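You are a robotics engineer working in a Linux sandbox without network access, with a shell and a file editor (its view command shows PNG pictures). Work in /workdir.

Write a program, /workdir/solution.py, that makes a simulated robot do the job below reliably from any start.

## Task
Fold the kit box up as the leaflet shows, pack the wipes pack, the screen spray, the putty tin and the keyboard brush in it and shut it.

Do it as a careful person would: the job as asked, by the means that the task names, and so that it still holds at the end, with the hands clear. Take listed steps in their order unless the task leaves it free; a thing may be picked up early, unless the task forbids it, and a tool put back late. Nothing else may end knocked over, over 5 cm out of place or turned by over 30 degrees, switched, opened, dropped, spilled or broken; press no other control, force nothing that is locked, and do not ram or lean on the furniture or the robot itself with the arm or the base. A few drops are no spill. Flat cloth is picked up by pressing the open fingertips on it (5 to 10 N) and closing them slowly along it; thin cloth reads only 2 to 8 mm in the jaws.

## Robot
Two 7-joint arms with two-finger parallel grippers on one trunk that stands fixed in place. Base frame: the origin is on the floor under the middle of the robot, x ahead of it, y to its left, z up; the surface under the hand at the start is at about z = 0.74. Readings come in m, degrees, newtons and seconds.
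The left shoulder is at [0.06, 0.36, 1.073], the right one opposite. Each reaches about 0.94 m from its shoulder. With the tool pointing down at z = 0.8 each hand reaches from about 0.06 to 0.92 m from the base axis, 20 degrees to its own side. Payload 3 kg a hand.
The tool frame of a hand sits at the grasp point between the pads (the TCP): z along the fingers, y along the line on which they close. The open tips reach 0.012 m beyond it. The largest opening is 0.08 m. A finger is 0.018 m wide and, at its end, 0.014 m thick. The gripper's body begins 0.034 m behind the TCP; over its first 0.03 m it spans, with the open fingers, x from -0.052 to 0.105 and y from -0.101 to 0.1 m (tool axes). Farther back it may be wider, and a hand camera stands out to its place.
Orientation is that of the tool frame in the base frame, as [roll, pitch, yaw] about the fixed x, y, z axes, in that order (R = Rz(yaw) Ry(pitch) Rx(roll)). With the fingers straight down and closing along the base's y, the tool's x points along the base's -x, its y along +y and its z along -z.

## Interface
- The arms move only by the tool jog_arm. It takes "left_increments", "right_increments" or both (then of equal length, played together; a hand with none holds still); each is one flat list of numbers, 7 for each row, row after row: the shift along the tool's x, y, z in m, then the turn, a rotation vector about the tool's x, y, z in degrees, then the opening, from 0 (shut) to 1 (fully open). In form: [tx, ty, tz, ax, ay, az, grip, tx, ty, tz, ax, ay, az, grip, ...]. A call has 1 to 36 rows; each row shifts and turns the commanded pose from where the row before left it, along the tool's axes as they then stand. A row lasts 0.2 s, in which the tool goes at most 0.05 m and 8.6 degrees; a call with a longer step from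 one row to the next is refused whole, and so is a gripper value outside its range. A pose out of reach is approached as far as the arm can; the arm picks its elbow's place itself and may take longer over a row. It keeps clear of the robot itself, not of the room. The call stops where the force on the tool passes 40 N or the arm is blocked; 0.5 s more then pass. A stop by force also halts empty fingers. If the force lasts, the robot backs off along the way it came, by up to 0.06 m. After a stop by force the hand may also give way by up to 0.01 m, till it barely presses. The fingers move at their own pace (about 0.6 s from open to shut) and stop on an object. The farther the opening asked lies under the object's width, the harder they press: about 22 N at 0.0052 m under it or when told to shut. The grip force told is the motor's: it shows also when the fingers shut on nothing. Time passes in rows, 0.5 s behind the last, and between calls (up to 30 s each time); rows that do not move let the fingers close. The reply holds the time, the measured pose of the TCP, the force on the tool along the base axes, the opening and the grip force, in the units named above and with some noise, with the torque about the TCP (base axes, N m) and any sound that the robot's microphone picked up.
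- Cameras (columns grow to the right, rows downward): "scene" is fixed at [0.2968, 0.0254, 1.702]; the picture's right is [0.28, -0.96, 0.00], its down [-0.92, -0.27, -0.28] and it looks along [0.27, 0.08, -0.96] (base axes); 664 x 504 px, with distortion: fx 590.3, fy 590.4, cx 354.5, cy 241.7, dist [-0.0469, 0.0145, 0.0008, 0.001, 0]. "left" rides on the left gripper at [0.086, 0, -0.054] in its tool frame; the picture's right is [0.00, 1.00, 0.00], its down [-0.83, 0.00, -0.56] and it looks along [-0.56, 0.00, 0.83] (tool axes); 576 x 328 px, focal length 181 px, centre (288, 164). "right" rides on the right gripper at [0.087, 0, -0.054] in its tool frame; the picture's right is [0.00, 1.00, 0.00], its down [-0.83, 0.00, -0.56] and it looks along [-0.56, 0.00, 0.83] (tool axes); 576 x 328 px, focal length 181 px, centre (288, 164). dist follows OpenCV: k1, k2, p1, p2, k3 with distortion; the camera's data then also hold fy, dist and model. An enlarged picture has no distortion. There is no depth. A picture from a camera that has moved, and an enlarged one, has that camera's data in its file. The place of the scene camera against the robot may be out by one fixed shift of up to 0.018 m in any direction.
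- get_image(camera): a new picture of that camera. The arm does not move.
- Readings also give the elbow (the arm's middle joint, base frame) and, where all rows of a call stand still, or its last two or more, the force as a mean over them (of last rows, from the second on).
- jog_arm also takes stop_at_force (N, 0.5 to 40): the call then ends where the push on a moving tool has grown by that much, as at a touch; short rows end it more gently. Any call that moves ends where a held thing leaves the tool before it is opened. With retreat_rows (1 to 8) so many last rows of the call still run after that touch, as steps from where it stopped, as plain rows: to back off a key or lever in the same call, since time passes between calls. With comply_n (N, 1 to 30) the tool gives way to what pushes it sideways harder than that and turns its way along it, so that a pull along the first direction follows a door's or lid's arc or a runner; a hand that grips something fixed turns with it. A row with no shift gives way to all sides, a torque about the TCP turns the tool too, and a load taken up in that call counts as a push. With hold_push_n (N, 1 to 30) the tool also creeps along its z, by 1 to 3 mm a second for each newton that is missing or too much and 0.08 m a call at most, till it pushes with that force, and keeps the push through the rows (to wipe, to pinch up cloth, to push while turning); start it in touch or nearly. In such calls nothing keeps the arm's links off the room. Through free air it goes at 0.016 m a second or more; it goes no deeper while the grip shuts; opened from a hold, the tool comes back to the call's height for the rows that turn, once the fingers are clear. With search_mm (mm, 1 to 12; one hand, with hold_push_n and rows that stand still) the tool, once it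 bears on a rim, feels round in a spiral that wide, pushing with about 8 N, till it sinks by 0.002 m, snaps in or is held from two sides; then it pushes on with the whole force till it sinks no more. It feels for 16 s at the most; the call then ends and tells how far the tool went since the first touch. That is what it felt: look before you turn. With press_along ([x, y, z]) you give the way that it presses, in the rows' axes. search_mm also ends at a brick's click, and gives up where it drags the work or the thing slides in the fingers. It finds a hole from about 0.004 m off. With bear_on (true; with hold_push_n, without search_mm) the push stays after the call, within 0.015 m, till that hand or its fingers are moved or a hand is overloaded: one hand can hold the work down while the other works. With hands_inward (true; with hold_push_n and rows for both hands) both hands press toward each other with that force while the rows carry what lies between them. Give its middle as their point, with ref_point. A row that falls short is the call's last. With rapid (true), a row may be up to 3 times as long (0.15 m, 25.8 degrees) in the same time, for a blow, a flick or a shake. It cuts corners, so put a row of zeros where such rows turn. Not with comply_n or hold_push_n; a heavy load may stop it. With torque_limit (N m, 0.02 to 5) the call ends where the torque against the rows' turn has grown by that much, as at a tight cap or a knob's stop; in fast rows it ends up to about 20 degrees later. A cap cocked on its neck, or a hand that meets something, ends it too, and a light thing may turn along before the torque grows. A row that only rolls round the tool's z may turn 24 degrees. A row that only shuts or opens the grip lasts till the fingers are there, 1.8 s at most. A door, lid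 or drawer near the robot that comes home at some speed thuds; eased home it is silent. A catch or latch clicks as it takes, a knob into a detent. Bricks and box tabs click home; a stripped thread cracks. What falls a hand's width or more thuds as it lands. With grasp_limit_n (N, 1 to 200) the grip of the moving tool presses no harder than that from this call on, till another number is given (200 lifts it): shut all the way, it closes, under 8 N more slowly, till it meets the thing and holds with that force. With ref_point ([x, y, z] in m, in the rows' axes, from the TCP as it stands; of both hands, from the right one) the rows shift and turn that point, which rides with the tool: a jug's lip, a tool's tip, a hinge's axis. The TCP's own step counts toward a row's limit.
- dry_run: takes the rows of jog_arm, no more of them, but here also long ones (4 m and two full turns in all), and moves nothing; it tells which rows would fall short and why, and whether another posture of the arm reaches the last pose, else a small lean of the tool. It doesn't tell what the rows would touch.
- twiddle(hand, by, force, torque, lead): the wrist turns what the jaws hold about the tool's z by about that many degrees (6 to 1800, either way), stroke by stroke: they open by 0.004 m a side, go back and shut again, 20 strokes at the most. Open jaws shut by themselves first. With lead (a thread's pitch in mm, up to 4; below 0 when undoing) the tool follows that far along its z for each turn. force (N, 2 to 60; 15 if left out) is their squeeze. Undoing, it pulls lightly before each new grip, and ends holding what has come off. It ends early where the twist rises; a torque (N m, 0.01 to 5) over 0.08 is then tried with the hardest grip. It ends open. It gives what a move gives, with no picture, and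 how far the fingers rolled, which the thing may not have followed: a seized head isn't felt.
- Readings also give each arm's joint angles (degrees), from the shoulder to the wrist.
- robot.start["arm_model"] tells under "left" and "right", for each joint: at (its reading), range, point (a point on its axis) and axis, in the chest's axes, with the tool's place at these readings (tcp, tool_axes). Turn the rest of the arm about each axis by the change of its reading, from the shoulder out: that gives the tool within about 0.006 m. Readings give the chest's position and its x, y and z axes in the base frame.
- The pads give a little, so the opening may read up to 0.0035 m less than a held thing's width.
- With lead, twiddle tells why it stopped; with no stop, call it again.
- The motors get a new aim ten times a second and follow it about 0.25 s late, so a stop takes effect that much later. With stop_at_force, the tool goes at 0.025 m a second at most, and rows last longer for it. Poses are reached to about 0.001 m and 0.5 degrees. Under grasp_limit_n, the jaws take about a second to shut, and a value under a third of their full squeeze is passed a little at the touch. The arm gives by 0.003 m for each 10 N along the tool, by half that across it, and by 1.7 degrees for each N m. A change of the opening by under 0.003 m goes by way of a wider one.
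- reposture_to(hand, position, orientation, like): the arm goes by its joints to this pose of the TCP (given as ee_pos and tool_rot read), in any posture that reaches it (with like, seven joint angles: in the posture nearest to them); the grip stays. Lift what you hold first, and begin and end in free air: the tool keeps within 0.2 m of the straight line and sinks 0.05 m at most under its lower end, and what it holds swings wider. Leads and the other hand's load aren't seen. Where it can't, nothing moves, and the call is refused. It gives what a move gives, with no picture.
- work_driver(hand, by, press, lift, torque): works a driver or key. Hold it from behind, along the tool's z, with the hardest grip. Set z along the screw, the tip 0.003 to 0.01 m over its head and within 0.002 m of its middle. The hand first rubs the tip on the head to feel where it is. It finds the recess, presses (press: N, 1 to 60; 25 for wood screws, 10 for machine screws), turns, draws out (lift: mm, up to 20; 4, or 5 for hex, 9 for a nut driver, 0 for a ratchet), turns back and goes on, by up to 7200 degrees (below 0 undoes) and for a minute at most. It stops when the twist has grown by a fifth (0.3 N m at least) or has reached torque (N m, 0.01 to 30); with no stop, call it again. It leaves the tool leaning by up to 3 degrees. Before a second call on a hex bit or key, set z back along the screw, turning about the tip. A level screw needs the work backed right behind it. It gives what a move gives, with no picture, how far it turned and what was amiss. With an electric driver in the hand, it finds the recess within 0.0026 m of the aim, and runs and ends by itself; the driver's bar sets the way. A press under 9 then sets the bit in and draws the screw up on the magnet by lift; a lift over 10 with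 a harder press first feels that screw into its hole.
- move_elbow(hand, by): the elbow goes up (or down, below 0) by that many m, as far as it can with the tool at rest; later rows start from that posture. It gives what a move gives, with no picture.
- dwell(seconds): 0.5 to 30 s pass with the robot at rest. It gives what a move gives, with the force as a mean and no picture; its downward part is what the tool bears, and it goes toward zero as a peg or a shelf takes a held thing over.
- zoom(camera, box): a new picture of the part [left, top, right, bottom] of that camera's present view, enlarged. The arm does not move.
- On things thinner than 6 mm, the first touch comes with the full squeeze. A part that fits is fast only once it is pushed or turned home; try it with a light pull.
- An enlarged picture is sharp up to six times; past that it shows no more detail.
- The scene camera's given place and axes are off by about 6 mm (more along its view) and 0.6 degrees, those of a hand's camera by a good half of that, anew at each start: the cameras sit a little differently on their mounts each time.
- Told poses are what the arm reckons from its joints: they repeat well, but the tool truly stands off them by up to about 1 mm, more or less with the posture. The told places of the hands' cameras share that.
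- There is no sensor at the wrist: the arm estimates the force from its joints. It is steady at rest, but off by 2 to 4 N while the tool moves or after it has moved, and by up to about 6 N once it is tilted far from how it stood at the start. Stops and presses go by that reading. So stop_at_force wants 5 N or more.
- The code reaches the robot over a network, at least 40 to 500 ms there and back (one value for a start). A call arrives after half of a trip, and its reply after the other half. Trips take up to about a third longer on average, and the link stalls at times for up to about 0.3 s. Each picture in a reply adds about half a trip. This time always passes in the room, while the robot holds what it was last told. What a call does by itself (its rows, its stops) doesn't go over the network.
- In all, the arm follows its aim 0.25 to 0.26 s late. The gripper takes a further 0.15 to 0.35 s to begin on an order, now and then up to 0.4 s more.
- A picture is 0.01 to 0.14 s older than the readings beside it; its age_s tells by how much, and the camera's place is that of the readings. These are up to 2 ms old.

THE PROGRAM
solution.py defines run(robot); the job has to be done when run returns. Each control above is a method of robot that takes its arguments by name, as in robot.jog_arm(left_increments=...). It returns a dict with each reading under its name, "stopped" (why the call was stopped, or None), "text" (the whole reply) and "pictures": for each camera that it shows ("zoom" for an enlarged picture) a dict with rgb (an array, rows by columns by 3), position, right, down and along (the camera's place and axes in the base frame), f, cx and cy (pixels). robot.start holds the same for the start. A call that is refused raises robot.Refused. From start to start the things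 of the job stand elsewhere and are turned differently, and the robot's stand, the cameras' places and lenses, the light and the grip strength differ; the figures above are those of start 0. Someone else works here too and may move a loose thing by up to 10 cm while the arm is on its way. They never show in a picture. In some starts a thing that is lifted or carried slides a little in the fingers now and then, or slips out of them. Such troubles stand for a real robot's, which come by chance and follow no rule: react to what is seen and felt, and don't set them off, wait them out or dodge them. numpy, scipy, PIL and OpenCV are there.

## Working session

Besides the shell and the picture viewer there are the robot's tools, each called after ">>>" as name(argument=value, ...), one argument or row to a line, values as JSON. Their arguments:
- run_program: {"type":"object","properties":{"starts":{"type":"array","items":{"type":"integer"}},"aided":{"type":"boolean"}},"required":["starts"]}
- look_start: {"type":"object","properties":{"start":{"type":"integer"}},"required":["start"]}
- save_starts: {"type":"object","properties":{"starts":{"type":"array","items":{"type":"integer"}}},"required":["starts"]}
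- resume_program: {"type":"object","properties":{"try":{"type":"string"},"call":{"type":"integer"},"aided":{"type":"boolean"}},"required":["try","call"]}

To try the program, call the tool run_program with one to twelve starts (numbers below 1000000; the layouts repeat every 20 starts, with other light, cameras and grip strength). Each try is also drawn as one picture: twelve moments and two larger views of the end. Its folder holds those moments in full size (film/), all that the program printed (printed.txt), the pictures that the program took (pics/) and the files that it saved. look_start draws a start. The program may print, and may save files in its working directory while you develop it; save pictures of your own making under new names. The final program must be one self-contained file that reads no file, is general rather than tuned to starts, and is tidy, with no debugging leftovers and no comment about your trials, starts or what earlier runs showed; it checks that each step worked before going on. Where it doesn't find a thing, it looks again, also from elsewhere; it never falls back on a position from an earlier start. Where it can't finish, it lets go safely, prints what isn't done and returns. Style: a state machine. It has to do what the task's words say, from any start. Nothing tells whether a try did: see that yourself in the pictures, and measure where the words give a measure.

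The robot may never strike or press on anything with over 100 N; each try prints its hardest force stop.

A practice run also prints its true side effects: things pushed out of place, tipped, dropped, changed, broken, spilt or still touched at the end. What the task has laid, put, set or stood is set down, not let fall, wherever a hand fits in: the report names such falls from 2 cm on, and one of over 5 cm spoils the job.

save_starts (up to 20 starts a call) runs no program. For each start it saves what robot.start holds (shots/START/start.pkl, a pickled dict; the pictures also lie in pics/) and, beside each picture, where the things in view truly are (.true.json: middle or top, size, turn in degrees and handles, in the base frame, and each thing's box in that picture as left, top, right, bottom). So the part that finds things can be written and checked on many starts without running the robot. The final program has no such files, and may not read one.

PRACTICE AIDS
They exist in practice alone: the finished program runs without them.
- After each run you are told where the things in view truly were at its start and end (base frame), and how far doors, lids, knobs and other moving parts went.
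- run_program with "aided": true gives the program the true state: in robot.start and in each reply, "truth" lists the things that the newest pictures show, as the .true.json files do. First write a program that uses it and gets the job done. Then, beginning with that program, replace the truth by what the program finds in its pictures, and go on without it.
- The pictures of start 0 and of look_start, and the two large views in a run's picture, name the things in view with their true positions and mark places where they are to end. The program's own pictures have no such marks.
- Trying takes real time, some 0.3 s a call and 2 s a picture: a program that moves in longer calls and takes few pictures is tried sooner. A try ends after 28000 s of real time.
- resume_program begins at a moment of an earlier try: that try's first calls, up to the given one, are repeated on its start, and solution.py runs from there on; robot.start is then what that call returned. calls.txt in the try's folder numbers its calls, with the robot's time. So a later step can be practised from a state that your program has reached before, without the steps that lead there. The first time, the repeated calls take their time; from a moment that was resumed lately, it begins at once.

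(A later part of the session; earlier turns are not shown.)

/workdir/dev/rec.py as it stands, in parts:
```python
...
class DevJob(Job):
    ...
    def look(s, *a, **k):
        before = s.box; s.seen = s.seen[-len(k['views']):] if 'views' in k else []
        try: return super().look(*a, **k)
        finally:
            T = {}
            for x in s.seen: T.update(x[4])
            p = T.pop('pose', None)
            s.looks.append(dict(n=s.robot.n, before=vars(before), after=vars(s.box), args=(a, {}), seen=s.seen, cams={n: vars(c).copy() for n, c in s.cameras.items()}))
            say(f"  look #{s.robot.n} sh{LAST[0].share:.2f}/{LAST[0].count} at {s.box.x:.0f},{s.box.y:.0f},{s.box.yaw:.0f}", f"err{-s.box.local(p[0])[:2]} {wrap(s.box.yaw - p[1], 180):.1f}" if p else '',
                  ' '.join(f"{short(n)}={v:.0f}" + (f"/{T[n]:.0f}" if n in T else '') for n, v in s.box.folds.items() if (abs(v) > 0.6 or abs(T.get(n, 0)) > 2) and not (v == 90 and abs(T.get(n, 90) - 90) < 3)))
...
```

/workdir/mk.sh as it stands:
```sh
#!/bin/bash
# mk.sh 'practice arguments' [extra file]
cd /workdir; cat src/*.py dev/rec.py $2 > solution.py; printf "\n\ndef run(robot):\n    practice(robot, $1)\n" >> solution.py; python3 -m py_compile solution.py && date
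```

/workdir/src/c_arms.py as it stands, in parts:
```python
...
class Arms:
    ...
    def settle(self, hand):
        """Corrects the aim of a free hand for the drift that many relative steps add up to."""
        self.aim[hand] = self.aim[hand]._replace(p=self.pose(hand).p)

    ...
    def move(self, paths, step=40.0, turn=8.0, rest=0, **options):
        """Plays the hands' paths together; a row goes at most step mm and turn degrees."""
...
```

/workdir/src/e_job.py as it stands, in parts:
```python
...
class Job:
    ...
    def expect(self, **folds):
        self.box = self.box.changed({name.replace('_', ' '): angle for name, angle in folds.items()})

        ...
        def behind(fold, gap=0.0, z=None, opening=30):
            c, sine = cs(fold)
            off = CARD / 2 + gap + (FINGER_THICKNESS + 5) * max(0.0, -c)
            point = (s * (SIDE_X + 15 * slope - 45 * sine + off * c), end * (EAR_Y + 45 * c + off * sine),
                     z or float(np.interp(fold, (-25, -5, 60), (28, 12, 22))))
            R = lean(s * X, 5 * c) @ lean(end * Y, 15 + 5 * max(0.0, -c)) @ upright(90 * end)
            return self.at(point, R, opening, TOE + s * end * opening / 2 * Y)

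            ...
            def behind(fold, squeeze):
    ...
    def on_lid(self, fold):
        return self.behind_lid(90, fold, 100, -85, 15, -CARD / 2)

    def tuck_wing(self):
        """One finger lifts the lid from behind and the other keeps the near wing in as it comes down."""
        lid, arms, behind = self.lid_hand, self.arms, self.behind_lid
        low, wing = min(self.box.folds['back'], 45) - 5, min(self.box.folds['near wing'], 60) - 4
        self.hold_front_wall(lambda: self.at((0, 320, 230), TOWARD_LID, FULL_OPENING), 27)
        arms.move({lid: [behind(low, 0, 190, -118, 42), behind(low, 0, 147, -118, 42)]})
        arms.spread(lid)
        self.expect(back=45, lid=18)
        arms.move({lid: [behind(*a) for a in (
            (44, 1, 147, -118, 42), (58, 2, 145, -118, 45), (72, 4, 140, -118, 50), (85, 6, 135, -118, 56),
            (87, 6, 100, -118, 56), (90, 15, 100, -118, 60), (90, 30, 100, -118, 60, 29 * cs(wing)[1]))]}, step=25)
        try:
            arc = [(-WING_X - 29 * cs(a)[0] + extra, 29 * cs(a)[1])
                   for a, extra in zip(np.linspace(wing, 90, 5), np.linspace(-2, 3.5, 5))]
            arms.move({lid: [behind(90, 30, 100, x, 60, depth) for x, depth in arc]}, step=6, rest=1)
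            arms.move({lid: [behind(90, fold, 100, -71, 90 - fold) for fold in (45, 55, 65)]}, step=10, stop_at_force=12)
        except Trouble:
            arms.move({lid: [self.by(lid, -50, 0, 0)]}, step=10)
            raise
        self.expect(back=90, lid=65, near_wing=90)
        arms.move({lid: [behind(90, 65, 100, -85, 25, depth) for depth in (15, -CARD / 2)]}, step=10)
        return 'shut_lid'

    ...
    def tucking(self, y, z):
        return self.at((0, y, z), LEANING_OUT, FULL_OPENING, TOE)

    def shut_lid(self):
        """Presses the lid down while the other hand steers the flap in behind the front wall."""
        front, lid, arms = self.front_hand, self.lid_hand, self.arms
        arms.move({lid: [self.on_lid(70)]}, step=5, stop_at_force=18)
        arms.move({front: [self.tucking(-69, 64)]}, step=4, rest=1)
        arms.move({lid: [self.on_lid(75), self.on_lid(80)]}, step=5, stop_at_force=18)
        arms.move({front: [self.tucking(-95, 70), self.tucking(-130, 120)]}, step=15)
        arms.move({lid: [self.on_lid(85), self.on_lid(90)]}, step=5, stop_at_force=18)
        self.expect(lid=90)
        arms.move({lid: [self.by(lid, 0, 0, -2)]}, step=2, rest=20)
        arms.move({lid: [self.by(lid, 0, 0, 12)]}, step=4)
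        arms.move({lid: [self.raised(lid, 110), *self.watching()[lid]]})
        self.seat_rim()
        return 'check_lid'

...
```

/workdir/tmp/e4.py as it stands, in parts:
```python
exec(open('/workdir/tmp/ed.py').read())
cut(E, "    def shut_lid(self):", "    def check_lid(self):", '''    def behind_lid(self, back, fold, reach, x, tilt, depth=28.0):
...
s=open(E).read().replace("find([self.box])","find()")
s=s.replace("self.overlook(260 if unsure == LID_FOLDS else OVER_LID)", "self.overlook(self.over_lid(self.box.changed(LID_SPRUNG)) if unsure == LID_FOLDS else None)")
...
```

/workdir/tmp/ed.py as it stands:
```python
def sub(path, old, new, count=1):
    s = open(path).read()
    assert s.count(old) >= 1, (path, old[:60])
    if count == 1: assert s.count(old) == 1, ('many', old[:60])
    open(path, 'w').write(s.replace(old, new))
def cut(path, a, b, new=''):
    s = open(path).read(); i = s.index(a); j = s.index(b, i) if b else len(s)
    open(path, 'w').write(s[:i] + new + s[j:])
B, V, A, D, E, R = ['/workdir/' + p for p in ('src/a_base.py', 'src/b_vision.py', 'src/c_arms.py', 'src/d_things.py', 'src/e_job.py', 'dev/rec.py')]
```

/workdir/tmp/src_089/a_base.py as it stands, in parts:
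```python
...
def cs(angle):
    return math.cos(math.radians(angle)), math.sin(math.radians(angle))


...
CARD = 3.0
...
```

>>> resume_program(
  try="091_start21",
  call=398,
  aided=true,
)

```text
start 21: the program crashed; ended at 761 s after 63 calls; force stops 0; side effects: none; picture: runs/095_start21/film.png
truly, at the start (base frame, m): kit box middle [0.563, 0.041, 0.741], turned -6.0 degrees; wipes pack middle [0.794, 0.116, 0.75], turned 81.0 degrees; kit box inside top [0.563, 0.043, 0.743], turned -6.0 degrees; screen spray middle [0.781, 0.29, 0.75], turned 24.0 degrees; putty tin middle [0.743, -0.104, 0.75], turned -140.0 degrees; keyboard brush middle [0.803, -0.007, 0.749], turned -148.0 degrees; kit box inner wall middle [0.546, -0.122, 0.741], turned to 0.0 degrees (shut 90.0, open 0.0); kit box wall top middle [0.549, -0.095, 0.741], turned to -0.0 degrees (shut 90.0, open 0.0); kit box front wall middle [0.552, -0.067, 0.741], turned to -0.0 degrees (shut 90.0, open 0.0); kit box right front ear middle [0.655, -0.079, 0.741], turned to -0.0 degrees (shut 90.0, open 0.0); kit box left front ear middle [0.449, -0.057, 0.741], turned to -0.0 degrees (shut 90.0, open 0.0); kit box lid middle [0.586, 0.252, 0.741], turned to 0.0 degrees (shut 90.0, open 0.0); kit box lid flap middle [0.596, 0.35, 0.741], turned to 0.0 degrees (shut 90.0, open 0.0); kit box left lid wing middle [0.493, 0.265, 0.741], turned to 0.0 degrees (shut 90.0, open 0.0); folded teal t-shirt middle [0.614, -0.379, 0.769], turned -89.0 degrees; kit box right side middle [0.666, 0.03, 0.741], turned to -0.0 degrees (shut 90.0, open 0.0)
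truly, at the end (base frame, m): kit box inside top [0.541, -0.075, 0.743], turned -7.0 degrees; kit box wall top middle [0.53, -0.157, 0.791], turned to 89.5 degrees (shut 90.0, open 0.0); kit box lid middle [0.541, -0.072, 0.788], turned to 91.4 degrees (shut 90.0, open 0.0); kit box lid flap middle [0.531, -0.148, 0.766], turned to 95.1 degrees (shut 90.0, open 0.0); kit box inner wall middle [0.53, -0.154, 0.766], turned to 89.7 degrees (shut 90.0, open 0.0); kit box front wall middle [0.529, -0.161, 0.766], turned to 89.4 degrees (shut 90.0, open 0.0); kit box left lid wing middle [0.466, -0.065, 0.769], turned to 87.8 degrees (shut 90.0, open 0.0); kit box left side middle [0.462, -0.067, 0.766], turned to 89.3 degrees (shut 90.0, open 0.0); kit box right side middle [0.619, -0.087, 0.766], turned to 89.4 degrees (shut 90.0, open 0.0); kit box back wall middle [0.551, 0.006, 0.766], turned to 90.2 degrees (shut 90.0, open 0.0); folded teal t-shirt middle [0.614, -0.379, 0.769], turned -89.0 degrees; folded teal t-shirt middle [0.619, -0.373, 0.75], turned -91.0 degrees; box leaflet middle [0.973, 0.09, 0.873], turned -83.0 degrees
truly, parts that move: kit box inner wall turns from 90 (shut) to 0 (open) degrees: 0 at the start, 0 to 110.2 on the way, 89.7 at the end; kit box wall top turns from 90 (shut) to 0 (open) degrees: -0 at the start, -0 to 97.4 on the way, 89.5 at the end; kit box front wall turns from 90 (shut) to 0 (open) degrees: -0 at the start, -0 to 90.6 on the way, 89.4 at the end; kit box right front ear turns from 90 (shut) to 0 (open) degrees: -0 at the start, -28.1 to 136.6 on the way, 89.6 at the end; kit box left front ear turns from 90 (shut) to 0 (open) degrees: -0 at the start, -40.4 to 139.3 on the way, 89.6 at the end; kit box lid turns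 from 90 (shut) to 0 (open) degrees: 0 at the start, -3.2 to 91.4 on the way, 91.4 at the end; kit box lid flap turns from 90 (shut) to 0 (open) degrees: 0 at the start, 0 to 167.8 on the way, 95.1 at the end; kit box left lid wing turns from 90 (shut) to 0 (open) degrees: 0 at the start, 0 to 101.6 on the way, 87.8 at the end
shut lid: a move ended early: stopped in row 4 (left hand): the force on the tool changed by as much as was asked; the commanded pose now lies on the row's line, as far along as the tool got
tuck wing: a move ended early: stopped in row 6 (left hand): the force on the tool changed by as much as was asked; the commanded pose now lies on the row's line, as far along as the tool got
Traceback (most recent call last):
  File "solution.py", line 2029, in run
    practice(robot, resume='091_start21', state='shut_lid', then='tuck_wing', tries=3)
    ~~~~~~~~^^^^^^^^^^^^^^^^^^^^^^^^^^^^^^^^^^^^^^^^^^^^^^^^^^^^^^^^^^^^^^^^^^^^^^^^^^
  File "solution.py", line 2023, in practice
    job.snap('end'); job.save()
                     ~~~~~~~~^^
  File "solution.py", line 2005, in save
    pickle.dump(dict(snaps=s.snaps, calls=s.robot.calls, looks=s.looks, views=s.views, start={k: v for k, v in s.robot.start.items() if k != 'pictures'}), open('rec.pkl', 'wb'))
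    ~~~~~~~~~~~^^^^^^^^^^^^^^^^^^^^^^^^^^^^^^^^^^^^^^^^^^^^^^^^^^^^^^^^^^^^^^^^^^^^^^^^^^^^^^^^^^^^^^^^^^^^^^^^^^^^^^^^^^^^^^^^^^^^^^^^^^^^^^^^^^^^^^^^^^^^^^^^^^^^^^^^^^^^^^^^^^
_pickle.PicklingError: Can't pickle <class '<run_path>.View'>: import of module '<run_path>' failed
```

```bash
cd /workdir && python3 - <<'EOF'
exec(open('/workdir/tmp/ed.py').read())
sub(R, "args=(a, {})", "args=(a[:1], {})")
sub(R, "s.seen = s.seen[-len(k['views']):] if 'views' in k else []", "s.seen = s.seen[-2:] if 'views' in k or len(a) > 1 else []")
EOF
./mk.sh "resume='091_start21', state='shut_lid', then='tuck_wing', tries=3"
```

```text
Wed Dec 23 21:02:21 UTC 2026
```

>>> resume_program(
  try="091_start21",
  call=398,
  aided=true,
)

```text
start 21: the program ran to its end; ended at 760 s after 63 calls; force stops 0; side effects: none; picture: runs/096_start21/film.png
truly, at the start (base frame, m): kit box middle [0.563, 0.041, 0.741], turned -6.0 degrees; wipes pack middle [0.794, 0.116, 0.75], turned 81.0 degrees; kit box inside top [0.563, 0.043, 0.743], turned -6.0 degrees; screen spray middle [0.781, 0.29, 0.75], turned 24.0 degrees; putty tin middle [0.743, -0.104, 0.75], turned -140.0 degrees; keyboard brush middle [0.803, -0.007, 0.749], turned -148.0 degrees; kit box inner wall middle [0.546, -0.122, 0.741], turned to 0.0 degrees (shut 90.0, open 0.0); kit box wall top middle [0.549, -0.095, 0.741], turned to -0.0 degrees (shut 90.0, open 0.0); kit box front wall middle [0.552, -0.067, 0.741], turned to -0.0 degrees (shut 90.0, open 0.0); kit box right front ear middle [0.655, -0.079, 0.741], turned to -0.0 degrees (shut 90.0, open 0.0); kit box left front ear middle [0.449, -0.057, 0.741], turned to -0.0 degrees (shut 90.0, open 0.0); kit box lid middle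 [0.586, 0.252, 0.741], turned to 0.0 degrees (shut 90.0, open 0.0); kit box lid flap middle [0.596, 0.35, 0.741], turned to 0.0 degrees (shut 90.0, open 0.0); kit box left lid wing middle [0.493, 0.265, 0.741], turned to 0.0 degrees (shut 90.0, open 0.0); folded teal t-shirt middle [0.614, -0.379, 0.769], turned -89.0 degrees; kit box right side middle [0.666, 0.03, 0.741], turned to -0.0 degrees (shut 90.0, open 0.0)
truly, at the end (base frame, m): kit box inside top [0.536, -0.074, 0.743], turned -7.0 degrees; kit box wall top middle [0.527, -0.157, 0.791], turned to 88.7 degrees (shut 90.0, open 0.0); kit box lid middle [0.537, -0.071, 0.788], turned to 91.6 degrees (shut 90.0, open 0.0); kit box inner wall middle [0.527, -0.153, 0.766], turned to 90.4 degrees (shut 90.0, open 0.0); kit box lid flap middle [0.528, -0.147, 0.766], turned to 95.1 degrees (shut 90.0, open 0.0); kit box front wall middle [0.526, -0.16, 0.766], turned to 89.4 degrees (shut 90.0, open 0.0); kit box right lid wing middle [0.61, -0.082, 0.769], turned to 91.0 degrees (shut 90.0, open 0.0); kit box left lid wing middle [0.462, -0.065, 0.769], turned to 87.8 degrees (shut 90.0, open 0.0); kit box right side middle [0.615, -0.085, 0.766], turned to 89.4 degrees (shut 90.0, open 0.0); kit box left side middle [0.457, -0.067, 0.766], turned to 89.6 degrees (shut 90.0, open 0.0); kit box back wall middle [0.546, 0.007, 0.766], turned to 90.2 degrees (shut 90.0, open 0.0); folded teal t-shirt middle [0.614, -0.379, 0.769], turned -89.0 degrees; folded teal t-shirt middle [0.619, -0.373, 0.75], turned -91.0 degrees; box leaflet middle [0.973, 0.09, 0.873], turned -83.0 degrees
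truly, parts that move: kit box inner wall turns from 90 (shut) to 0 (open) degrees: 0 at the start, 0 to 91.5 on the way, 90.4 at the end; kit box wall top turns from 90 (shut) to 0 (open) degrees: -0 at the start, -0 to 88.7 on the way, 88.7 at the end; kit box front wall turns from 90 (shut) to 0 (open) degrees: -0 at the start, -0 to 90.5 on the way, 89.4 at the end; kit box right front ear turns from 90 (shut) to 0 (open) degrees: -0 at the start, -0 to -0 on the way, -0 at the end; kit box left front ear turns from 90 (shut) to 0 (open) degrees: -0 at the start, -0 to -0 on the way, -0 at the end; kit box lid turns from 90 (shut) to 0 (open) degrees: 0 at the start, -1.2 to 91.6 on the way, 91.6 at the end; kit box lid flap turns from 90 (shut) to 0 (open) degrees: 0 at the start, 0 to 118 on the way, 95.1 at the end; kit box left lid wing turns from 90 (shut) to 0 (open) degrees: 0 at the start, 0 to 101.6 on the way, 87.8 at the end
shut lid: a move ended early: stopped in row 4 (left hand): the force on the tool changed by as much as was asked; the commanded pose now lies on the row's line, as far along as the tool got
tuck wing: a move ended early: stopped in row 6 (left hand): the force on the tool changed by as much as was asked; the commanded pose now lies on the row's line, as far along as the tool got
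TROUBLE shut_lid a move ended early: stopped in row 4 (left hand): the force on the tool changed by as much as was asked; the commanded pose now lies on the row's line, as far along as the tool got
TROUBLE tuck_wing a move ended early: stopped in row 6 (left hand): the force on the tool changed by as much as was asked; the commanded pose now lies on the row's line, as far along as the tool got
tw398 sl411! ts416 cp419 tts422 tw423! ts439 rl442 sl446 cl458
```

```bash
cd /workdir; python3 tmp/cl.py 096_start21 398 462 | cut -c1-220; cat runs/096_start21/log.txt | cut -c1-240
```

```text
399 jog1 F[-0.5 -79.2 110.7][-1 -1 -1]w30 D[2.8 212.3 192.1][-2 -0 -0]w80 box=[1 2 1] fla=95 flw=91 fro=89 fs=89 inn=92 lid=-1 nbe=88 nlw=44 ns=90 rim=88 tilt=0
400 jog12 F[0.4 -80.1 103 ][-2 -2 1]w80 D[-1.1 321 242.2][-1 0 -1]w80 bac=23 box=[1 2 1] fbe=82 fla=95 fro=89 fs=89 inn=92 lid=-1 nbe=88 ns=90 rim=88 tilt=0
403 jog3 F[-0.1 -80.8 68.2][-1 -3 1]w80 D[-1.1 319.9 242.2][-1 -0 -0]w80 bac=23 box=[1 1 1] fbe=82 fla=95 fro=89 fs=89 inn=92 lid=-1 nbe=88 ns=90 rim=88 tilt=0
404 jog4 F[-0 -80.8 66.8][-2 -4 13]w80 D[-1.2 319.8 242.3][-1 -1 -1]w80 bac=23 box=[1 1 1] fbe=82 fla=95 fro=90 fs=89 inn=92 lid=-1 nbe=88 ns=90 rim=88 tilt=0
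405 jog4 F[0 -80.3 66.7][-4 -4 24]w80 D[-1.4 319.9 242.4][-1 -0 -1]w80
406 jog2 F[0 -80.4 66.6][-4 -3 26]w80 D[-1.5 319.8 242.4][-1 -1 -1]w80
407 jog8 F[-0 -79.9 66.4][-5 -3 26]w80 D[-81.7 282 71.2][-1 1 -0]w80 box=[1 1 1] fla=95 flw=91 fro=90 fs=89 inn=91 lid=-1 nbe=88 nlw=44 ns=90 rim=88 tilt=0
408 jog17 F[0.1 -79.8 66.4][-6 -2 26]w80 D[-80.6 41.2 133.2][-1 2 1]w80 box=[1 1 1] fla=95 flw=91 fro=90 fs=89 inn=91 lid=28 nbe=90 nlw=44 ns=90 rim=88 tilt=0
409 jog11 F[0.3 -80 66.4][-4 -2 26]w80 D[-37.9 36.5 130.1][-7 2 1]w80 box=[2 1 1] fla=95 flw=91 fro=90 fs=89 inn=91 lid=28 nbe=90 nlw=101 ns=90 rim=88 tilt=0
410 jog7 F[0.4 -80 66.4][-4 -2 26]w80 D[-36.8 -0.3 89.6][-5 2 1]w80 bac=90 box=[2 1 1] fla=95 flw=91 fro=90 inn=91 lid=62 nbe=90 nlw=102 ns=90 rim=88 tilt=0
411 jog4 F[0.4 -80.1 66.4][-5 -3 26]w80 D[-42.4 7.2 103.4][-1 2 0]w80 bac=90 box=[2 1 1] fla=95 flw=91 fro=90 inn=91 lid=62 nbe=90 nlw=88 ns=90 rim=88 tilt=0
412 jog2 F[0.4 -80.3 66.4][-4 -3 26]w80 D[-42.1 2.6 99.1][-0 3 2]w80 bac=90 box=[2 1 1] fla=94 flw=91 fro=90 inn=91 lid=66 nbe=90 nlw=88 ns=90 rim=88 tilt=0
413 jog5 F[0.1 -82.9 68.2][-2 -3 -1]w80 D[-42.3 2.1 98.5][-0 1 2]w80 bac=90 box=[2 0 1] fla=94 flw=91 fro=89 inn=91 lid=66 nbe=90 nlw=88 ns=90 rim=88 tilt=0
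414 jog4 F[0.3 -83.8 66.8][-4 -2 2]w80 D[-41.4 0.3 96.9][-1 1 4]w80 bac=90 box=[3 -1 1] fla=95 flw=91 fro=89 inn=91 lid=67 nbe=90 nlw=88 ns=90 rim=88 tilt=0
415 jog8 F[0.4 -84.1 66.7][-3 -2 0]w80 D[-41.2 0.8 201.1][-2 -1 -1]w80 bac=90 box=[3 -1 1] fla=95 flw=91 fro=89 fs=89 inn=91 lid=64 nlw=87 ns=90 rim=88 tilt=0
416 jog9 F[1.5 -84.1 200.1][-2 -2 1]w80 D[-41.3 0.9 201 ][-2 -0 -0]w80 box=[3 -1 1] fla=95 flw=91 fro=89 fs=89 inn=91 lid=34 nbe=89 nlw=56 ns=89 rim=88 tilt=0
417 jog7 F[1.6 -71.5 237.8][-1 -0 -0]w80 D[1 210.8 240 ][-2 0 -0]w80 bac=44 box=[3 -1 1] fla=95 flw=91 fro=89 fs=89 inn=91 lid=34 nlw=56 ns=89 rim=88 tilt=0
420 jog2 F[-0.2 -69.2 235.3][-1 -0 0]w80 D[0.1 208.9 235.5][-1 0 1]w80 bac=44 box=[1 0 1] fla=95 flw=91 fro=89 fs=89 inn=91 lid=34 nlw=56 ns=89 rim=88 tilt=0
423 jog12 F[0.5 -71 234.9][-1 -1 0]w80 D[0.1 210.1 235.3][-2 0 -0]w80
424 jog1 F[0.4 -70.8 235.1][-1 -2 0]w80 D[-0 210.1 235.4][-2 0 -0]w80
425 mov0 F[0.5 -70.7 235 ][-1 -2 -0]w80 D[-0 210.3 235.4][-2 0 -0]w80
426 jog12 F[-1 -81 101.9][-2 -2 1]w80 D[0.2 320.7 242.3][-0 -0 -0]w80 bac=44 box=[1 0 1] fbe=90 fla=95 flw=91 fro=89 fs=89 inn=91 nbe=89 ns=89 rim=88 tilt=0
429 jog3 F[-0.2 -80.5 68.8][-2 -3 -0]w80 D[-0.1 320.6 242.5][-0 -0 0]w80 bac=44 box=[0 1 1] fbe=90 fla=95 flw=91 fro=89 fs=89 inn=91 nbe=89 ns=89 rim=88 tilt=0
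430 jog4 F[-0.3 -80.6 66.9][-3 -4 10]w80 D[-0.2 320.5 242.6][-0 -1 0]w80
431 jog4 F[-0.3 -80.2 66.6][-4 -4 22]w80 D[-0.5 321 242.6][-0 -0 0]w80 bac=44 box=[0 1 1] fbe=90 fla=95 flw=91 fro=90 fs=89 inn=91 nbe=89 ns=89 rim=88 tilt=0
432 jog2 F[-0.2 -80 66.6][-4 -4 24]w80 D[-0.5 321 242.6][0 0 1]w80
433 jog8 F[-0.2 -80.3 66.6][-5 -4 25]w80 D[-84.8 246 135.8][-1 1 1]w80 box=[0 1 1] fbe=90 fla=95 fro=90 fs=89 inn=91 lid=34 nbe=89 nlw=56 ns=89 rim=88 tilt=0
434 jog13 F[-0.1 -80 66.6][-5 -3 25]w80 D[-84.2 38.9 129.8][-2 2 0]w80 box=[0 1 1] fla=95 flw=91 fro=90 fs=89 inn=91 lid=51 nbe=89 nlw=56 ns=89 rim=88 tilt=0
435 jog10 F[-0 -80.3 66.6][-3 -3 24]w80 D[-40.9 35.4 128 ][-5 1 -0]w80 box=[0 1 1] fla=95 flw=91 fro=90 fs=89 inn=91 lid=50 nbe=89 nlw=98 ns=89 rim=88 tilt=0
436 jog7 F[0.2 -80.1 67.1][-1 -2 4]w80 D[-39.3 9.1 105.2][-3 1 0]w80 bac=85 box=[6 1 1] fla=95 flw=91 fro=89 inn=90 lid=58 nbe=90 nlw=88 ns=90 rim=89 tilt=0
437 jog5 F[0.3 -80.2 67 ][0 -3 4]w80 D[-89.1 10 105.6][-1 1 0]w80 box=[6 1 1] fla=95 flw=91 fro=89 fs=89 inn=90 lid=58 nbe=89 nlw=88 ns=90 rim=89 tilt=0
438 jog7 F[0.3 -80.2 67 ][-0 -3 4]w80 D[-89.4 8.8 202.4][-2 1 -1]w80 bac=85 box=[6 1 1] fla=95 flw=91 fro=89 fs=89 inn=90 lid=58 nlw=88 ns=90 rim=89 tilt=0
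439 jog10 F[0.5 -81.5 211.4][1 -2 -0]w80 D[-89.2 8.8 202 ][-2 1 -0]w80 bac=85 box=[6 1 1] fla=95 flw=91 fro=89 inn=90 lid=58 nbe=89 nlw=88 ns=90 rim=89 tilt=0
440 jog7 F[0.7 -71.2 248.6][0 -2 1]w80 D[0.7 209.8 239 ][-2 1 1]w80 bac=85 box=[6 1 1] fla=95 flw=91 fro=89 fs=89 inn=90 lid=58 nlw=88 ns=90 rim=89 tilt=0
443 jog5 F[-1.5 -142.8 124.8][-3 -2 1]w80 D[-44.9 46.7 146.8][-1 1 1]w80 bac=85 box=[1 1 1] fla=95 flw=91 fro=89 inn=90 lid=58 nbe=89 nlw=88 ns=90 rim=89 tilt=0
446 jog11 F[0.6 -113.5 69.4][-2 -2 -0]w80 D[-45.2 5.3 103.6][-1 0 1]w80 bac=89 box=[2 -2 1] fla=95 flw=91 fro=89 inn=90 lid=65 nbe=90 nlw=88 ns=90 rim=89 tilt=0
447 jog2 F[0.6 -113.5 69.4][-1 -2 -0]w80 D[-45.3 1.5 96.2][-1 -0 2]w80 bac=90 box=[2 -2 1] fla=95 flw=91 fro=89 inn=90 lid=68 nbe=90 nlw=88 ns=90 rim=89 tilt=0
448 jog9 F[1.5 -83.7 69 ][-1 -2 -1]w80 D[-45.1 2 96.2][-0 1 2]w80 bac=90 box=[2 -2 1] fla=100 flw=91 fro=89 inn=90 lid=68 nbe=90 nlw=88 ns=90 rim=89 tilt=0
449 jog4 F[1.4 -83.5 69.3][-1 -3 -0]w80 D[-45.6 -2.8 79.2][-1 1 4]w80 bac=90 box=[2 -3 1] fla=118 flw=91 fro=89 inn=90 lid=78 nbe=90 nlw=88 ns=90 rim=89 tilt=0
450 jog7 F[0.8 -144.5 124.8][-2 -1 1]w80 D[-45.7 -2.9 78.9][-0 1 1]w80 bac=90 box=[2 -3 1] fla=97 flw=91 fro=89 inn=91 lid=78 nbe=90 nlw=88 ns=90 rim=89 tilt=0
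451 jog4 F[0.7 -144.1 124.9][-2 -2 1]w80 D[-45.4 -4.5 61.4][-1 0 3]w80 bac=90 box=[2 -3 1] fla=95 flw=91 fro=89 inn=91 lid=91 nbe=90 nlw=88 ns=90 rim=89 tilt=0
452 jog21 F[0.8 -144.1 124.9][-2 -1 1]w80 D[-45.4 -4.7 60.1][-1 0 4]w80 bac=90 box=[2 -3 1] fla=95 flw=91 fro=89 inn=91 lid=92 nbe=90 nlw=88 ns=90 rim=89 tilt=0
453 jog3 F[0.8 -144 124.9][-1 -1 0]w80 D[-45.1 -4.7 71.2][-1 1 0]w80
454 jog8 F[0.7 -144.2 124.9][-0 -2 0]w80 D[-0.3 209.8 191.7][-1 -1 0]w80 box=[2 -3 1] fla=95 flw=91 fro=89 fs=89 inn=91 lid=92 nlw=88 ns=90 rim=89 tilt=0
455 jog7 F[1 -81.3 65.9][-0 -1 0]w80 D[0 209.6 192.1][-2 -1 1]w80 bac=90 box=[2 -3 1] fla=95 flw=91 fro=89 fs=89 inn=91 lid=92 nlw=88 ns=90 rim=89 tilt=0
456 jog4 F[1.4 -80.9 64.3][-2 -3 10]w80 D[-0.2 209.4 192.2][-1 -1 1]w80 bac=90 box=[2 -3 1] fla=95 flw=91 fro=90 fs=89 inn=90 lid=92 nlw=88 ns=90 rim=89 tilt=0
457 jog3 F[1.3 -80.7 64.2][-4 -4 21]w80 D[-0.2 209.7 192.1][-2 -1 1]w80
458 jog2 F[1.6 -81.5 76.3][0 -2 -0]w80 D[0.2 209.6 191.8][-1 -1 0]w80 bac=90 box=[2 -3 1] fla=95 flw=91 fro=89 fs=89 inn=90 lid=92 nlw=88 ns=90 rim=89 tilt=0
459 jog4 F[1.2 -71 191.9][0 -1 0]w80 D[0.2 209.6 191.8][-1 -0 1]w80
  look #402 sh0.94/432 at 527,-74,-6 err[-0.6 -0.9] 0.8 ba=22/23 fl=88/95 fbe=82/82 fw=89 nbe=94/88 nw=46
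== tuck_wing #398-411 t=680 gap 49('block', 'block') fmax 27 sw[68, 65]
   ! 414 ["stopped in row 4 (left hand): the force on the tool changed by as much as was asked; the commanded pose now lies on the row's line, as far along as the tool got"]
TROUBLE shut_lid a move ended early: stopped in row 4 (left hand): the force on the tool changed by as much as was asked; the commanded pose now lies on the row's line, as far along as the tool got
 at #414 t=684 F[0 -84 67][-4 -2 2]w80 D[-41 0 97][-1 1 4]w80 ba=90 fw=91 fl=95 fr=89 in=91 li=67 nbe=90 nw=90 nw=88 ri=88 box[ 2.8 -0.9  1. ] tilt0
== shut_lid #411-414 t=684 gap 38('block', 'block') fmax 26 sw[63, 64]
  look #419 sh0.84/365 at 529,-75,-6 err[-1.1 -0.1] 0.6 ba=43/44 li=33/34 fl=91/95 fbe=83 fw=92/91 nbe=94 nw=54/56
== take_stock #416-419 t=690 gap 168('block', 'block') fmax 2 sw[60, 49]
  look #422 sh0.85/351 at 529,-75,-6 err[-1.  -0.3] 0.7 ba=43/44 li=34/34 fl=91/95 fbe=83 fw=91/91 nbe=94 nw=57/56
  things #422 kb[ 41. -30.]e[ 1. -1.] pt[48. 35.]e[0. 4.] ss[-25.  34.]e[-1. -1.] wp[-31. -24.]e[-0.  2.]
== check_packing #419-422 t=693 gap 164('block', 'block') fmax 1 sw[59, 49]
== turn_to_shut #422-423 t=697 gap 69('bar', 'bar') fmax 2 sw[43, 29]
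  look #428 sh0.86/337 at 530,-76,-6 err[-0.4 -0.6] 0.7 ba=42/44 li=36 fl=91/95 fbe=81/90 fw=94/91 nbe=91/89 nw=56
   ! 436 ["stopped in row 6 (left hand): the force on the tool changed by as much as was asked; the commanded pose now lies on the row's line, as far along as the tool got"]
TROUBLE tuck_wing a move ended early: stopped in row 6 (left hand): the force on the tool changed by as much as was asked; the commanded pose now lies on the row's line, as far along as the tool got
 at #437 t=721 F[0 -80 67][0 -3 4]w80 D[-89 10 106][-1 1 0]w80 fw=89 fw=91 fl=95 fr=89 in=90 li=58 nbe=89 nw=90 nw=88 ri=89 box[6.3 1.2 1. ] tilt0
== tuck_wing #423-437 t=721 gap 62('fB', 'fA') fmax 26 sw[67, 73]
  look #442 sh0.87/458 at 535,-76,-7 err[-0.5 -0.6] 0.5 ba=87/85 li=56/58 fl=93/95 fbe=79 fw=95/91 nbe=83 nw=89/88
== take_stock #439-442 t=728 gap 167('block', 'block') fmax 2 sw[59, 56]
  look #445 sh0.66/228 at 535,-73,-6 err[-1.6  1.7] 0.9 ba=86/85 li=56/58 fl=93/95 fbe=84 fw=96/91 nbe=83/89 nw=89/88
== reach_lid #442-446 t=736 gap 69('block', 'block') fmax 4 sw[62, 74]
== shut_lid #446-458 t=758 gap 35('block', 'block') fmax 22 sw[57, 58]
  look #461 sh0.90/362 at 535,-76,-6 err[-0.6 -0.5] 0.7 ba=91/90 li=91/92 fl=93/95 fbe=80 nbe=80
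== check_lid #458-461 t=760 gap 167('block', 'block') fmax 2 sw[57, 58]
```

View /workdir/runs/096_start21/film.png

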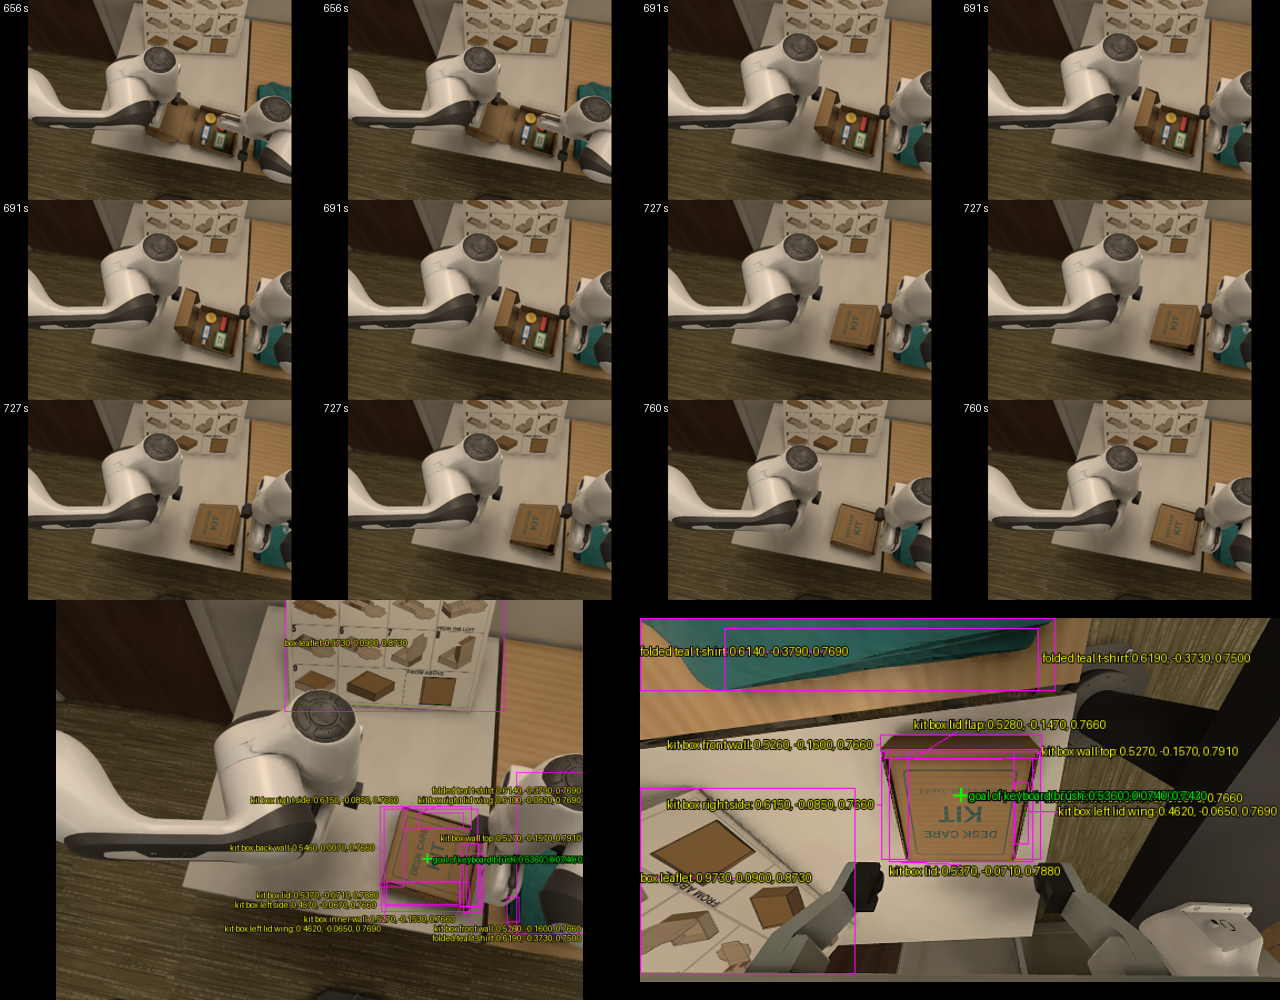

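```bash
cd /workdir && python3 - <<'EOF'
exec(open('/workdir/tmp/ed.py').read())
sub(E, """(90, 30, 100, -118, 60, 29 * cs(wing)[1]))]}, step=25)
""", """(90, 30, 100, -118, 60, 29 * cs(wing)[1]))]}, step=25, rest=1)
        arms.settle(lid)
""")
sub(E, """        arms.move({lid: [self.on_lid(70)]}, step=5, stop_at_force=18)
        arms.move({front: [self.tucking(-69, 64)]}, step=4, rest=1)
""", """        arms.settle(lid)
        arms.move({lid: [self.on_lid(71)]}, step=5, stop_at_force=18)
        arms.move({front: [self.tucking(-68, 64)]}, step=4, rest=1)
""")
EOF
./mk.sh "resume='091_start21', state='shut_lid', then='tuck_wing', tries=3"
```

```text
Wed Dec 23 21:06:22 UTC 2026
```

>>> resume_program(
  try="091_start21",
  call=398,
  aided=true,
)

```text
start 21: the program ran to its end; ended at 768 s after 66 calls; force stops 0; side effects: kit box roll is still touched; kit box lid is still touched; picture: runs/097_start21/film.png
truly, at the start (base frame, m): kit box middle [0.563, 0.041, 0.741], turned -6.0 degrees; wipes pack middle [0.794, 0.116, 0.75], turned 81.0 degrees; kit box inside top [0.563, 0.043, 0.743], turned -6.0 degrees; screen spray middle [0.781, 0.29, 0.75], turned 24.0 degrees; putty tin middle [0.743, -0.104, 0.75], turned -140.0 degrees; keyboard brush middle [0.803, -0.007, 0.749], turned -148.0 degrees; kit box inner wall middle [0.546, -0.122, 0.741], turned to 0.0 degrees (shut 90.0, open 0.0); kit box wall top middle [0.549, -0.095, 0.741], turned to -0.0 degrees (shut 90.0, open 0.0); kit box front wall middle [0.552, -0.067, 0.741], turned to -0.0 degrees (shut 90.0, open 0.0); kit box right front ear middle [0.655, -0.079, 0.741], turned to -0.0 degrees (shut 90.0, open 0.0); kit box left front ear middle [0.449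, -0.057, 0.741], turned to -0.0 degrees (shut 90.0, open 0.0); kit box lid middle [0.586, 0.252, 0.741], turned to 0.0 degrees (shut 90.0, open 0.0); kit box lid flap middle [0.596, 0.35, 0.741], turned to 0.0 degrees (shut 90.0, open 0.0); kit box left lid wing middle [0.493, 0.265, 0.741], turned to 0.0 degrees (shut 90.0, open 0.0); folded teal t-shirt middle [0.614, -0.379, 0.769], turned -89.0 degrees; kit box right side middle [0.666, 0.03, 0.741], turned to -0.0 degrees (shut 90.0, open 0.0)
truly, at the end (base frame, m): kit box middle [0.543, -0.076, 0.741], turned -8.0 degrees; wipes pack middle [0.507, -0.097, 0.753], turned 172.0 degrees; kit box wall top middle [0.531, -0.157, 0.791], turned to 88.8 degrees (shut 90.0, open 0.0); kit box left lid wing middle [0.47, -0.052, 0.826], turned to 86.8 degrees (shut 90.0, open 0.0); kit box inner wall middle [0.531, -0.153, 0.766], turned to 90.3 degrees (shut 90.0, open 0.0); kit box front wall middle [0.53, -0.16, 0.766], turned to 89.4 degrees (shut 90.0, open 0.0); kit box lid flap middle [0.536, -0.123, 0.872], turned to 90.3 degrees (shut 90.0, open 0.0); kit box left side middle [0.464, -0.065, 0.766], turned to 89.1 degrees (shut 90.0, open 0.0); kit box lid middle [0.547, -0.049, 0.839], turned to 58.5 degrees (shut 90.0, open 0.0); kit box left back ear middle [0.503, 0.011, 0.766], turned to 89.1 degrees (shut 90.0, open 0.0); kit box right side middle [0.621, -0.088, 0.766], turned to 89.2 degrees (shut 90.0, open 0.0); kit box right lid wing middle [0.618, -0.074, 0.826], turned to 91.0 degrees (shut 90.0, open 0.0); kit box back wall middle [0.555, 0.01, 0.766], turned to 83.4 degrees (shut 90.0, open 0.0); kit box right back ear middle [0.606, -0.004, 0.766], turned to 90.4 degrees (shut 90.0, open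 0.0); folded teal t-shirt middle [0.614, -0.379, 0.769], turned -89.0 degrees; folded teal t-shirt middle [0.619, -0.373, 0.75], turned -91.0 degrees
truly, parts that move: kit box inner wall turns from 90 (shut) to 0 (open) degrees: 0 at the start, 0 to 91.5 on the way, 90.3 at the end; kit box wall top turns from 90 (shut) to 0 (open) degrees: -0 at the start, -0 to 89 on the way, 88.8 at the end; kit box front wall turns from 90 (shut) to 0 (open) degrees: -0 at the start, -0 to 90.5 on the way, 89.4 at the end; kit box right front ear turns from 90 (shut) to 0 (open) degrees: -0 at the start, -0 to -0 on the way, -0 at the end; kit box left front ear turns from 90 (shut) to 0 (open) degrees: -0 at the start, -0 to -0 on the way, -0 at the end; kit box lid turns from 90 (shut) to 0 (open) degrees: 0 at the start, -1.2 to 70.5 on the way, 58.5 at the end; kit box lid flap turns from 90 (shut) to 0 (open) degrees: 0 at the start, 0 to 94.9 on the way, 90.3 at the end; kit box left lid wing turns from 90 (shut) to 0 (open) degrees: 0 at the start, 0 to 99.5 on the way, 86.8 at the end
shut lid: a move ended early: stopped in row 4 (left hand): the force on the tool changed by as much as was asked; the commanded pose now lies on the row's line, as far along as the tool got
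shut lid: a move ended early: stopped in row 4 (left hand): the force on the tool changed by as much as was asked; the commanded pose now lies on the row's line, as far along as the tool got
TROUBLE shut_lid a move ended early: stopped in row 4 (left hand): the force on the tool changed by as much as was asked; the commanded pose now lies on the row's line, as far along as the tool got
TROUBLE shut_lid a move ended early: stopped in row 4 (left hand): the force on the tool changed by as much as was asked; the commanded pose now lies on the row's line, as far along as the tool got
TROUBLE tuck_wing a move ended early: stopped in row 6 (left hand): the force on the tool changed by as much as was asked; the commanded pose now lies on the row's line, as far along as the tool got
tw398 sl411! ts416 cp419 tts422 tw423 sl438! ts443 cp446 tts449 tw450!
```

```bash
cd /workdir; python3 tmp/cl.py 097_start21 407 430 | cut -c1-220
```

```text
407 jog8 F[0.6 -80.3 66.6][-4 -3 26]w80 D[-80.7 281.3 71.1][-1 0 0]w80 box=[1 1 1] fla=95 flw=91 fro=90 fs=89 inn=91 lid=-1 nbe=88 nlw=44 ns=90 rim=88 tilt=0
408 jog18 F[0.6 -80.5 66.6][-2 -3 26]w80 D[-80.9 41.7 132.4][-2 2 0]w80 box=[1 1 2] fla=95 flw=91 fro=90 fs=89 inn=91 lid=28 nbe=90 nlw=44 ns=90 rim=88 tilt=0
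409 jog11 F[0.7 -80.3 66.6][-1 -3 26]w80 D[-40.9 36 128.2][-6 2 1]w80 box=[2 1 1] fla=95 flw=91 fro=90 fs=89 inn=91 lid=29 nbe=90 nlw=96 ns=90 rim=88 tilt=0
410 jog7 F[0.8 -80.4 66.6][-1 -3 26]w80 D[-39 0.2 87.9][-5 1 1]w80 bac=90 box=[2 1 1] fla=95 flw=91 fro=90 inn=91 lid=63 nbe=90 nlw=97 ns=90 rim=88 tilt=0
411 jog4 F[0.8 -80.3 66.6][-1 -3 26]w80 D[-44.5 6.4 101.4][-1 1 -0]w80 box=[2 1 1] fla=95 flw=91 fro=90 fs=89 inn=91 lid=63 nbe=90 nlw=88 ns=90 rim=88 tilt=0
412 jog2 F[0.8 -81.1 66.6][-2 -3 25]w80 D[-44.8 2.9 97.9][-2 6 8]w80 bac=91 box=[2 1 1] fla=94 flw=91 fro=89 inn=91 lid=66 nbe=90 nlw=87 ns=89 rim=88 tilt=0
413 jog5 F[0.2 -83 67.3][-1 -5 -4]w80 D[-44.8 2.2 97.9][-2 3 8]w80 bac=90 box=[2 0 1] fla=93 flw=91 fro=89 inn=91 lid=66 nbe=90 nlw=87 ns=89 rim=88 tilt=0
414 jog4 F[0.4 -83.8 67.2][-4 -3 1]w80 D[-43.8 1.1 97.5][-1 1 5]w80 bac=90 box=[3 -1 1] fla=94 flw=91 fro=89 inn=91 lid=66 nbe=90 nlw=87 ns=89 rim=88 tilt=0
415 jog7 F[0.5 -83.8 67.1][-3 -2 0]w80 D[-43.3 0.7 200.5][-2 -0 -1]w80 bac=90 box=[3 -1 1] fla=93 flw=91 fro=89 fs=89 inn=91 lid=64 nlw=87 ns=89 rim=88 tilt=0
416 jog9 F[1.1 -84.2 199.3][-1 -2 1]w80 D[-43.3 0.7 200.4][-2 -0 -0]w80 box=[3 -1 1] fla=93 flw=91 fro=89 fs=89 inn=91 lid=33 nbe=89 nlw=53 ns=89 rim=88 tilt=0
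417 jog7 F[1.3 -71.3 238.8][-1 -1 0]w80 D[2.4 210.1 241.4][-2 1 0]w80 bac=43 box=[3 -1 1] fla=93 flw=91 fro=89 fs=89 inn=91 lid=33 nlw=53 ns=89 rim=88 tilt=0
420 jog2 F[0.3 -70.7 239.1][-1 0 -1]w80 D[0.3 208.9 239.3][-2 1 -0]w80 bac=43 box=[1 0 1] fla=93 flw=91 fro=89 fs=89 inn=91 lid=33 nlw=53 ns=89 rim=88 tilt=0
423 jog12 F[0.5 -70 238.7][-1 -2 0]w80 D[0.5 210.6 239.7][-1 -0 -0]w80 bac=43 box=[1 1 1] fla=93 flw=91 fro=89 fs=89 inn=91 lid=33 nlw=53 ns=89 rim=88 tilt=0
424 jog1 F[0.6 -70 238.7][-1 -2 0]w80 D[-0.4 210.4 239.6][-1 0 -0]w80
425 mov0 F[0.8 -69.6 238.8][-1 -2 1]w80 D[-0.1 210.4 239.6][-1 -0 -1]w80
426 jog12 F[-1 -80.5 101.3][-2 -3 1]w80 D[0.7 320.1 242.7][-2 0 -0]w80 bac=43 box=[1 1 1] fbe=90 fla=93 flw=91 fro=89 fs=89 inn=91 nbe=89 ns=89 rim=88 tilt=0
429 jog3 F[-0.5 -80.7 69.1][-2 -2 -0]w80 D[-0.4 319.1 242.9][-2 0 0]w80 bac=43 box=[0 1 1] fbe=90 fla=93 flw=91 fro=89 fs=89 inn=91 nbe=89 ns=89 rim=88 tilt=0
430 jog4 F[-0.1 -80.5 67 ][-3 -3 9]w80 D[-0.5 319.1 243 ][-2 0 0]w80
```

```bash
cd /workdir && python3 - <<'EOF'
exec(open('/workdir/tmp/ed.py').read())
sub(E, """        arms.move({lid: [behind(90, 65, 100, -85, 25, depth) for depth in (15, -CARD / 2)]}, step=10)
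        return""", """        arms.move({lid: [behind(90, 64, 100, -85, 25, depth) for depth in (15, -CARD / 2)]}, step=10)
        arms.move({self.front_hand: [self.tucking(-67, 65), self.tucking(-90, 65)]}, step=5)
        return""")
sub(E, "for fold in (45, 55, 65)]}, step=10, stop_at_force=12)", "for fold in (45, 55, 64)]}, step=10, stop_at_force=12)")
sub(E, "self.expect(back=90, lid=65, near_wing=90)", "self.expect(back=90, lid=64, near_wing=90)")
EOF
./mk.sh "resume='091_start21', state='shut_lid', then='tuck_wing', tries=3"
```

```text
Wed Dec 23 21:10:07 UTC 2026
```

>>> resume_program(
  try="091_start21",
  call=398,
  aided=true,
)

```text
start 21: the program ran to its end; ended at 706 s after 29 calls; force stops 0; side effects: none; picture: runs/098_start21/film.png
truly, at the start (base frame, m): kit box middle [0.563, 0.041, 0.741], turned -6.0 degrees; wipes pack middle [0.794, 0.116, 0.75], turned 81.0 degrees; kit box inside top [0.563, 0.043, 0.743], turned -6.0 degrees; screen spray middle [0.781, 0.29, 0.75], turned 24.0 degrees; putty tin middle [0.743, -0.104, 0.75], turned -140.0 degrees; keyboard brush middle [0.803, -0.007, 0.749], turned -148.0 degrees; kit box inner wall middle [0.546, -0.122, 0.741], turned to 0.0 degrees (shut 90.0, open 0.0); kit box wall top middle [0.549, -0.095, 0.741], turned to -0.0 degrees (shut 90.0, open 0.0); kit box front wall middle [0.552, -0.067, 0.741], turned to -0.0 degrees (shut 90.0, open 0.0); kit box right front ear middle [0.655, -0.079, 0.741], turned to -0.0 degrees (shut 90.0, open 0.0); kit box left front ear middle [0.449, -0.057, 0.741], turned to -0.0 degrees (shut 90.0, open 0.0); kit box lid middle [0.586, 0.252, 0.741], turned to 0.0 degrees (shut 90.0, open 0.0); kit box lid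 flap middle [0.596, 0.35, 0.741], turned to 0.0 degrees (shut 90.0, open 0.0); kit box left lid wing middle [0.493, 0.265, 0.741], turned to 0.0 degrees (shut 90.0, open 0.0); folded teal t-shirt middle [0.614, -0.379, 0.769], turned -89.0 degrees; kit box right side middle [0.666, 0.03, 0.741], turned to -0.0 degrees (shut 90.0, open 0.0)
truly, at the end (base frame, m): kit box inside top [0.53, -0.074, 0.743], turned -7.0 degrees; kit box wall top middle [0.521, -0.156, 0.791], turned to 88.8 degrees (shut 90.0, open 0.0); kit box lid middle [0.531, -0.07, 0.788], turned to 91.8 degrees (shut 90.0, open 0.0); kit box inner wall middle [0.521, -0.152, 0.766], turned to 90.3 degrees (shut 90.0, open 0.0); kit box front wall middle [0.52, -0.159, 0.766], turned to 89.4 degrees (shut 90.0, open 0.0); kit box lid flap middle [0.522, -0.146, 0.765], turned to 95.1 degrees (shut 90.0, open 0.0); kit box left lid wing middle [0.456, -0.064, 0.769], turned to 87.8 degrees (shut 90.0, open 0.0); kit box right lid wing middle [0.604, -0.082, 0.769], turned to 91.1 degrees (shut 90.0, open 0.0); kit box left side middle [0.451, -0.066, 0.766], turned to 89.4 degrees (shut 90.0, open 0.0); kit box right side middle [0.609, -0.085, 0.766], turned to 89.4 degrees (shut 90.0, open 0.0); kit box back wall middle [0.54, 0.008, 0.766], turned to 90.2 degrees (shut 90.0, open 0.0); folded teal t-shirt middle [0.614, -0.379, 0.769], turned -89.0 degrees; folded teal t-shirt middle [0.619, -0.373, 0.75], turned -91.0 degrees; box leaflet middle [0.973, 0.09, 0.873], turned -83.0 degrees
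truly, parts that move: kit box inner wall turns from 90 (shut) to 0 (open) degrees: 0 at the start, 0 to 91.5 on the way, 90.3 at the end; kit box wall top turns from 90 (shut) to 0 (open) degrees: -0 at the start, -0 to 88.8 on the way, 88.8 at the end; kit box front wall turns from 90 (shut) to 0 (open) degrees: -0 at the start, -0 to 90.5 on the way, 89.4 at the end; kit box right front ear turns from 90 (shut) to 0 (open) degrees: -0 at the start, -0 to -0 on the way, -0 at the end; kit box left front ear turns from 90 (shut) to 0 (open) degrees: -0 at the start, -0 to -0 on the way, -0 at the end; kit box lid turns from 90 (shut) to 0 (open) degrees: 0 at the start, -1.2 to 91.8 on the way, 91.8 at the end; kit box lid flap turns from 90 (shut) to 0 (open) degrees: 0 at the start, 0 to 116.1 on the way, 95.1 at the end; kit box left lid wing turns from 90 (shut) to 0 (open) degrees: 0 at the start, 0 to 96 on the way, 87.8 at the end

tw398 sl412 cl424
```

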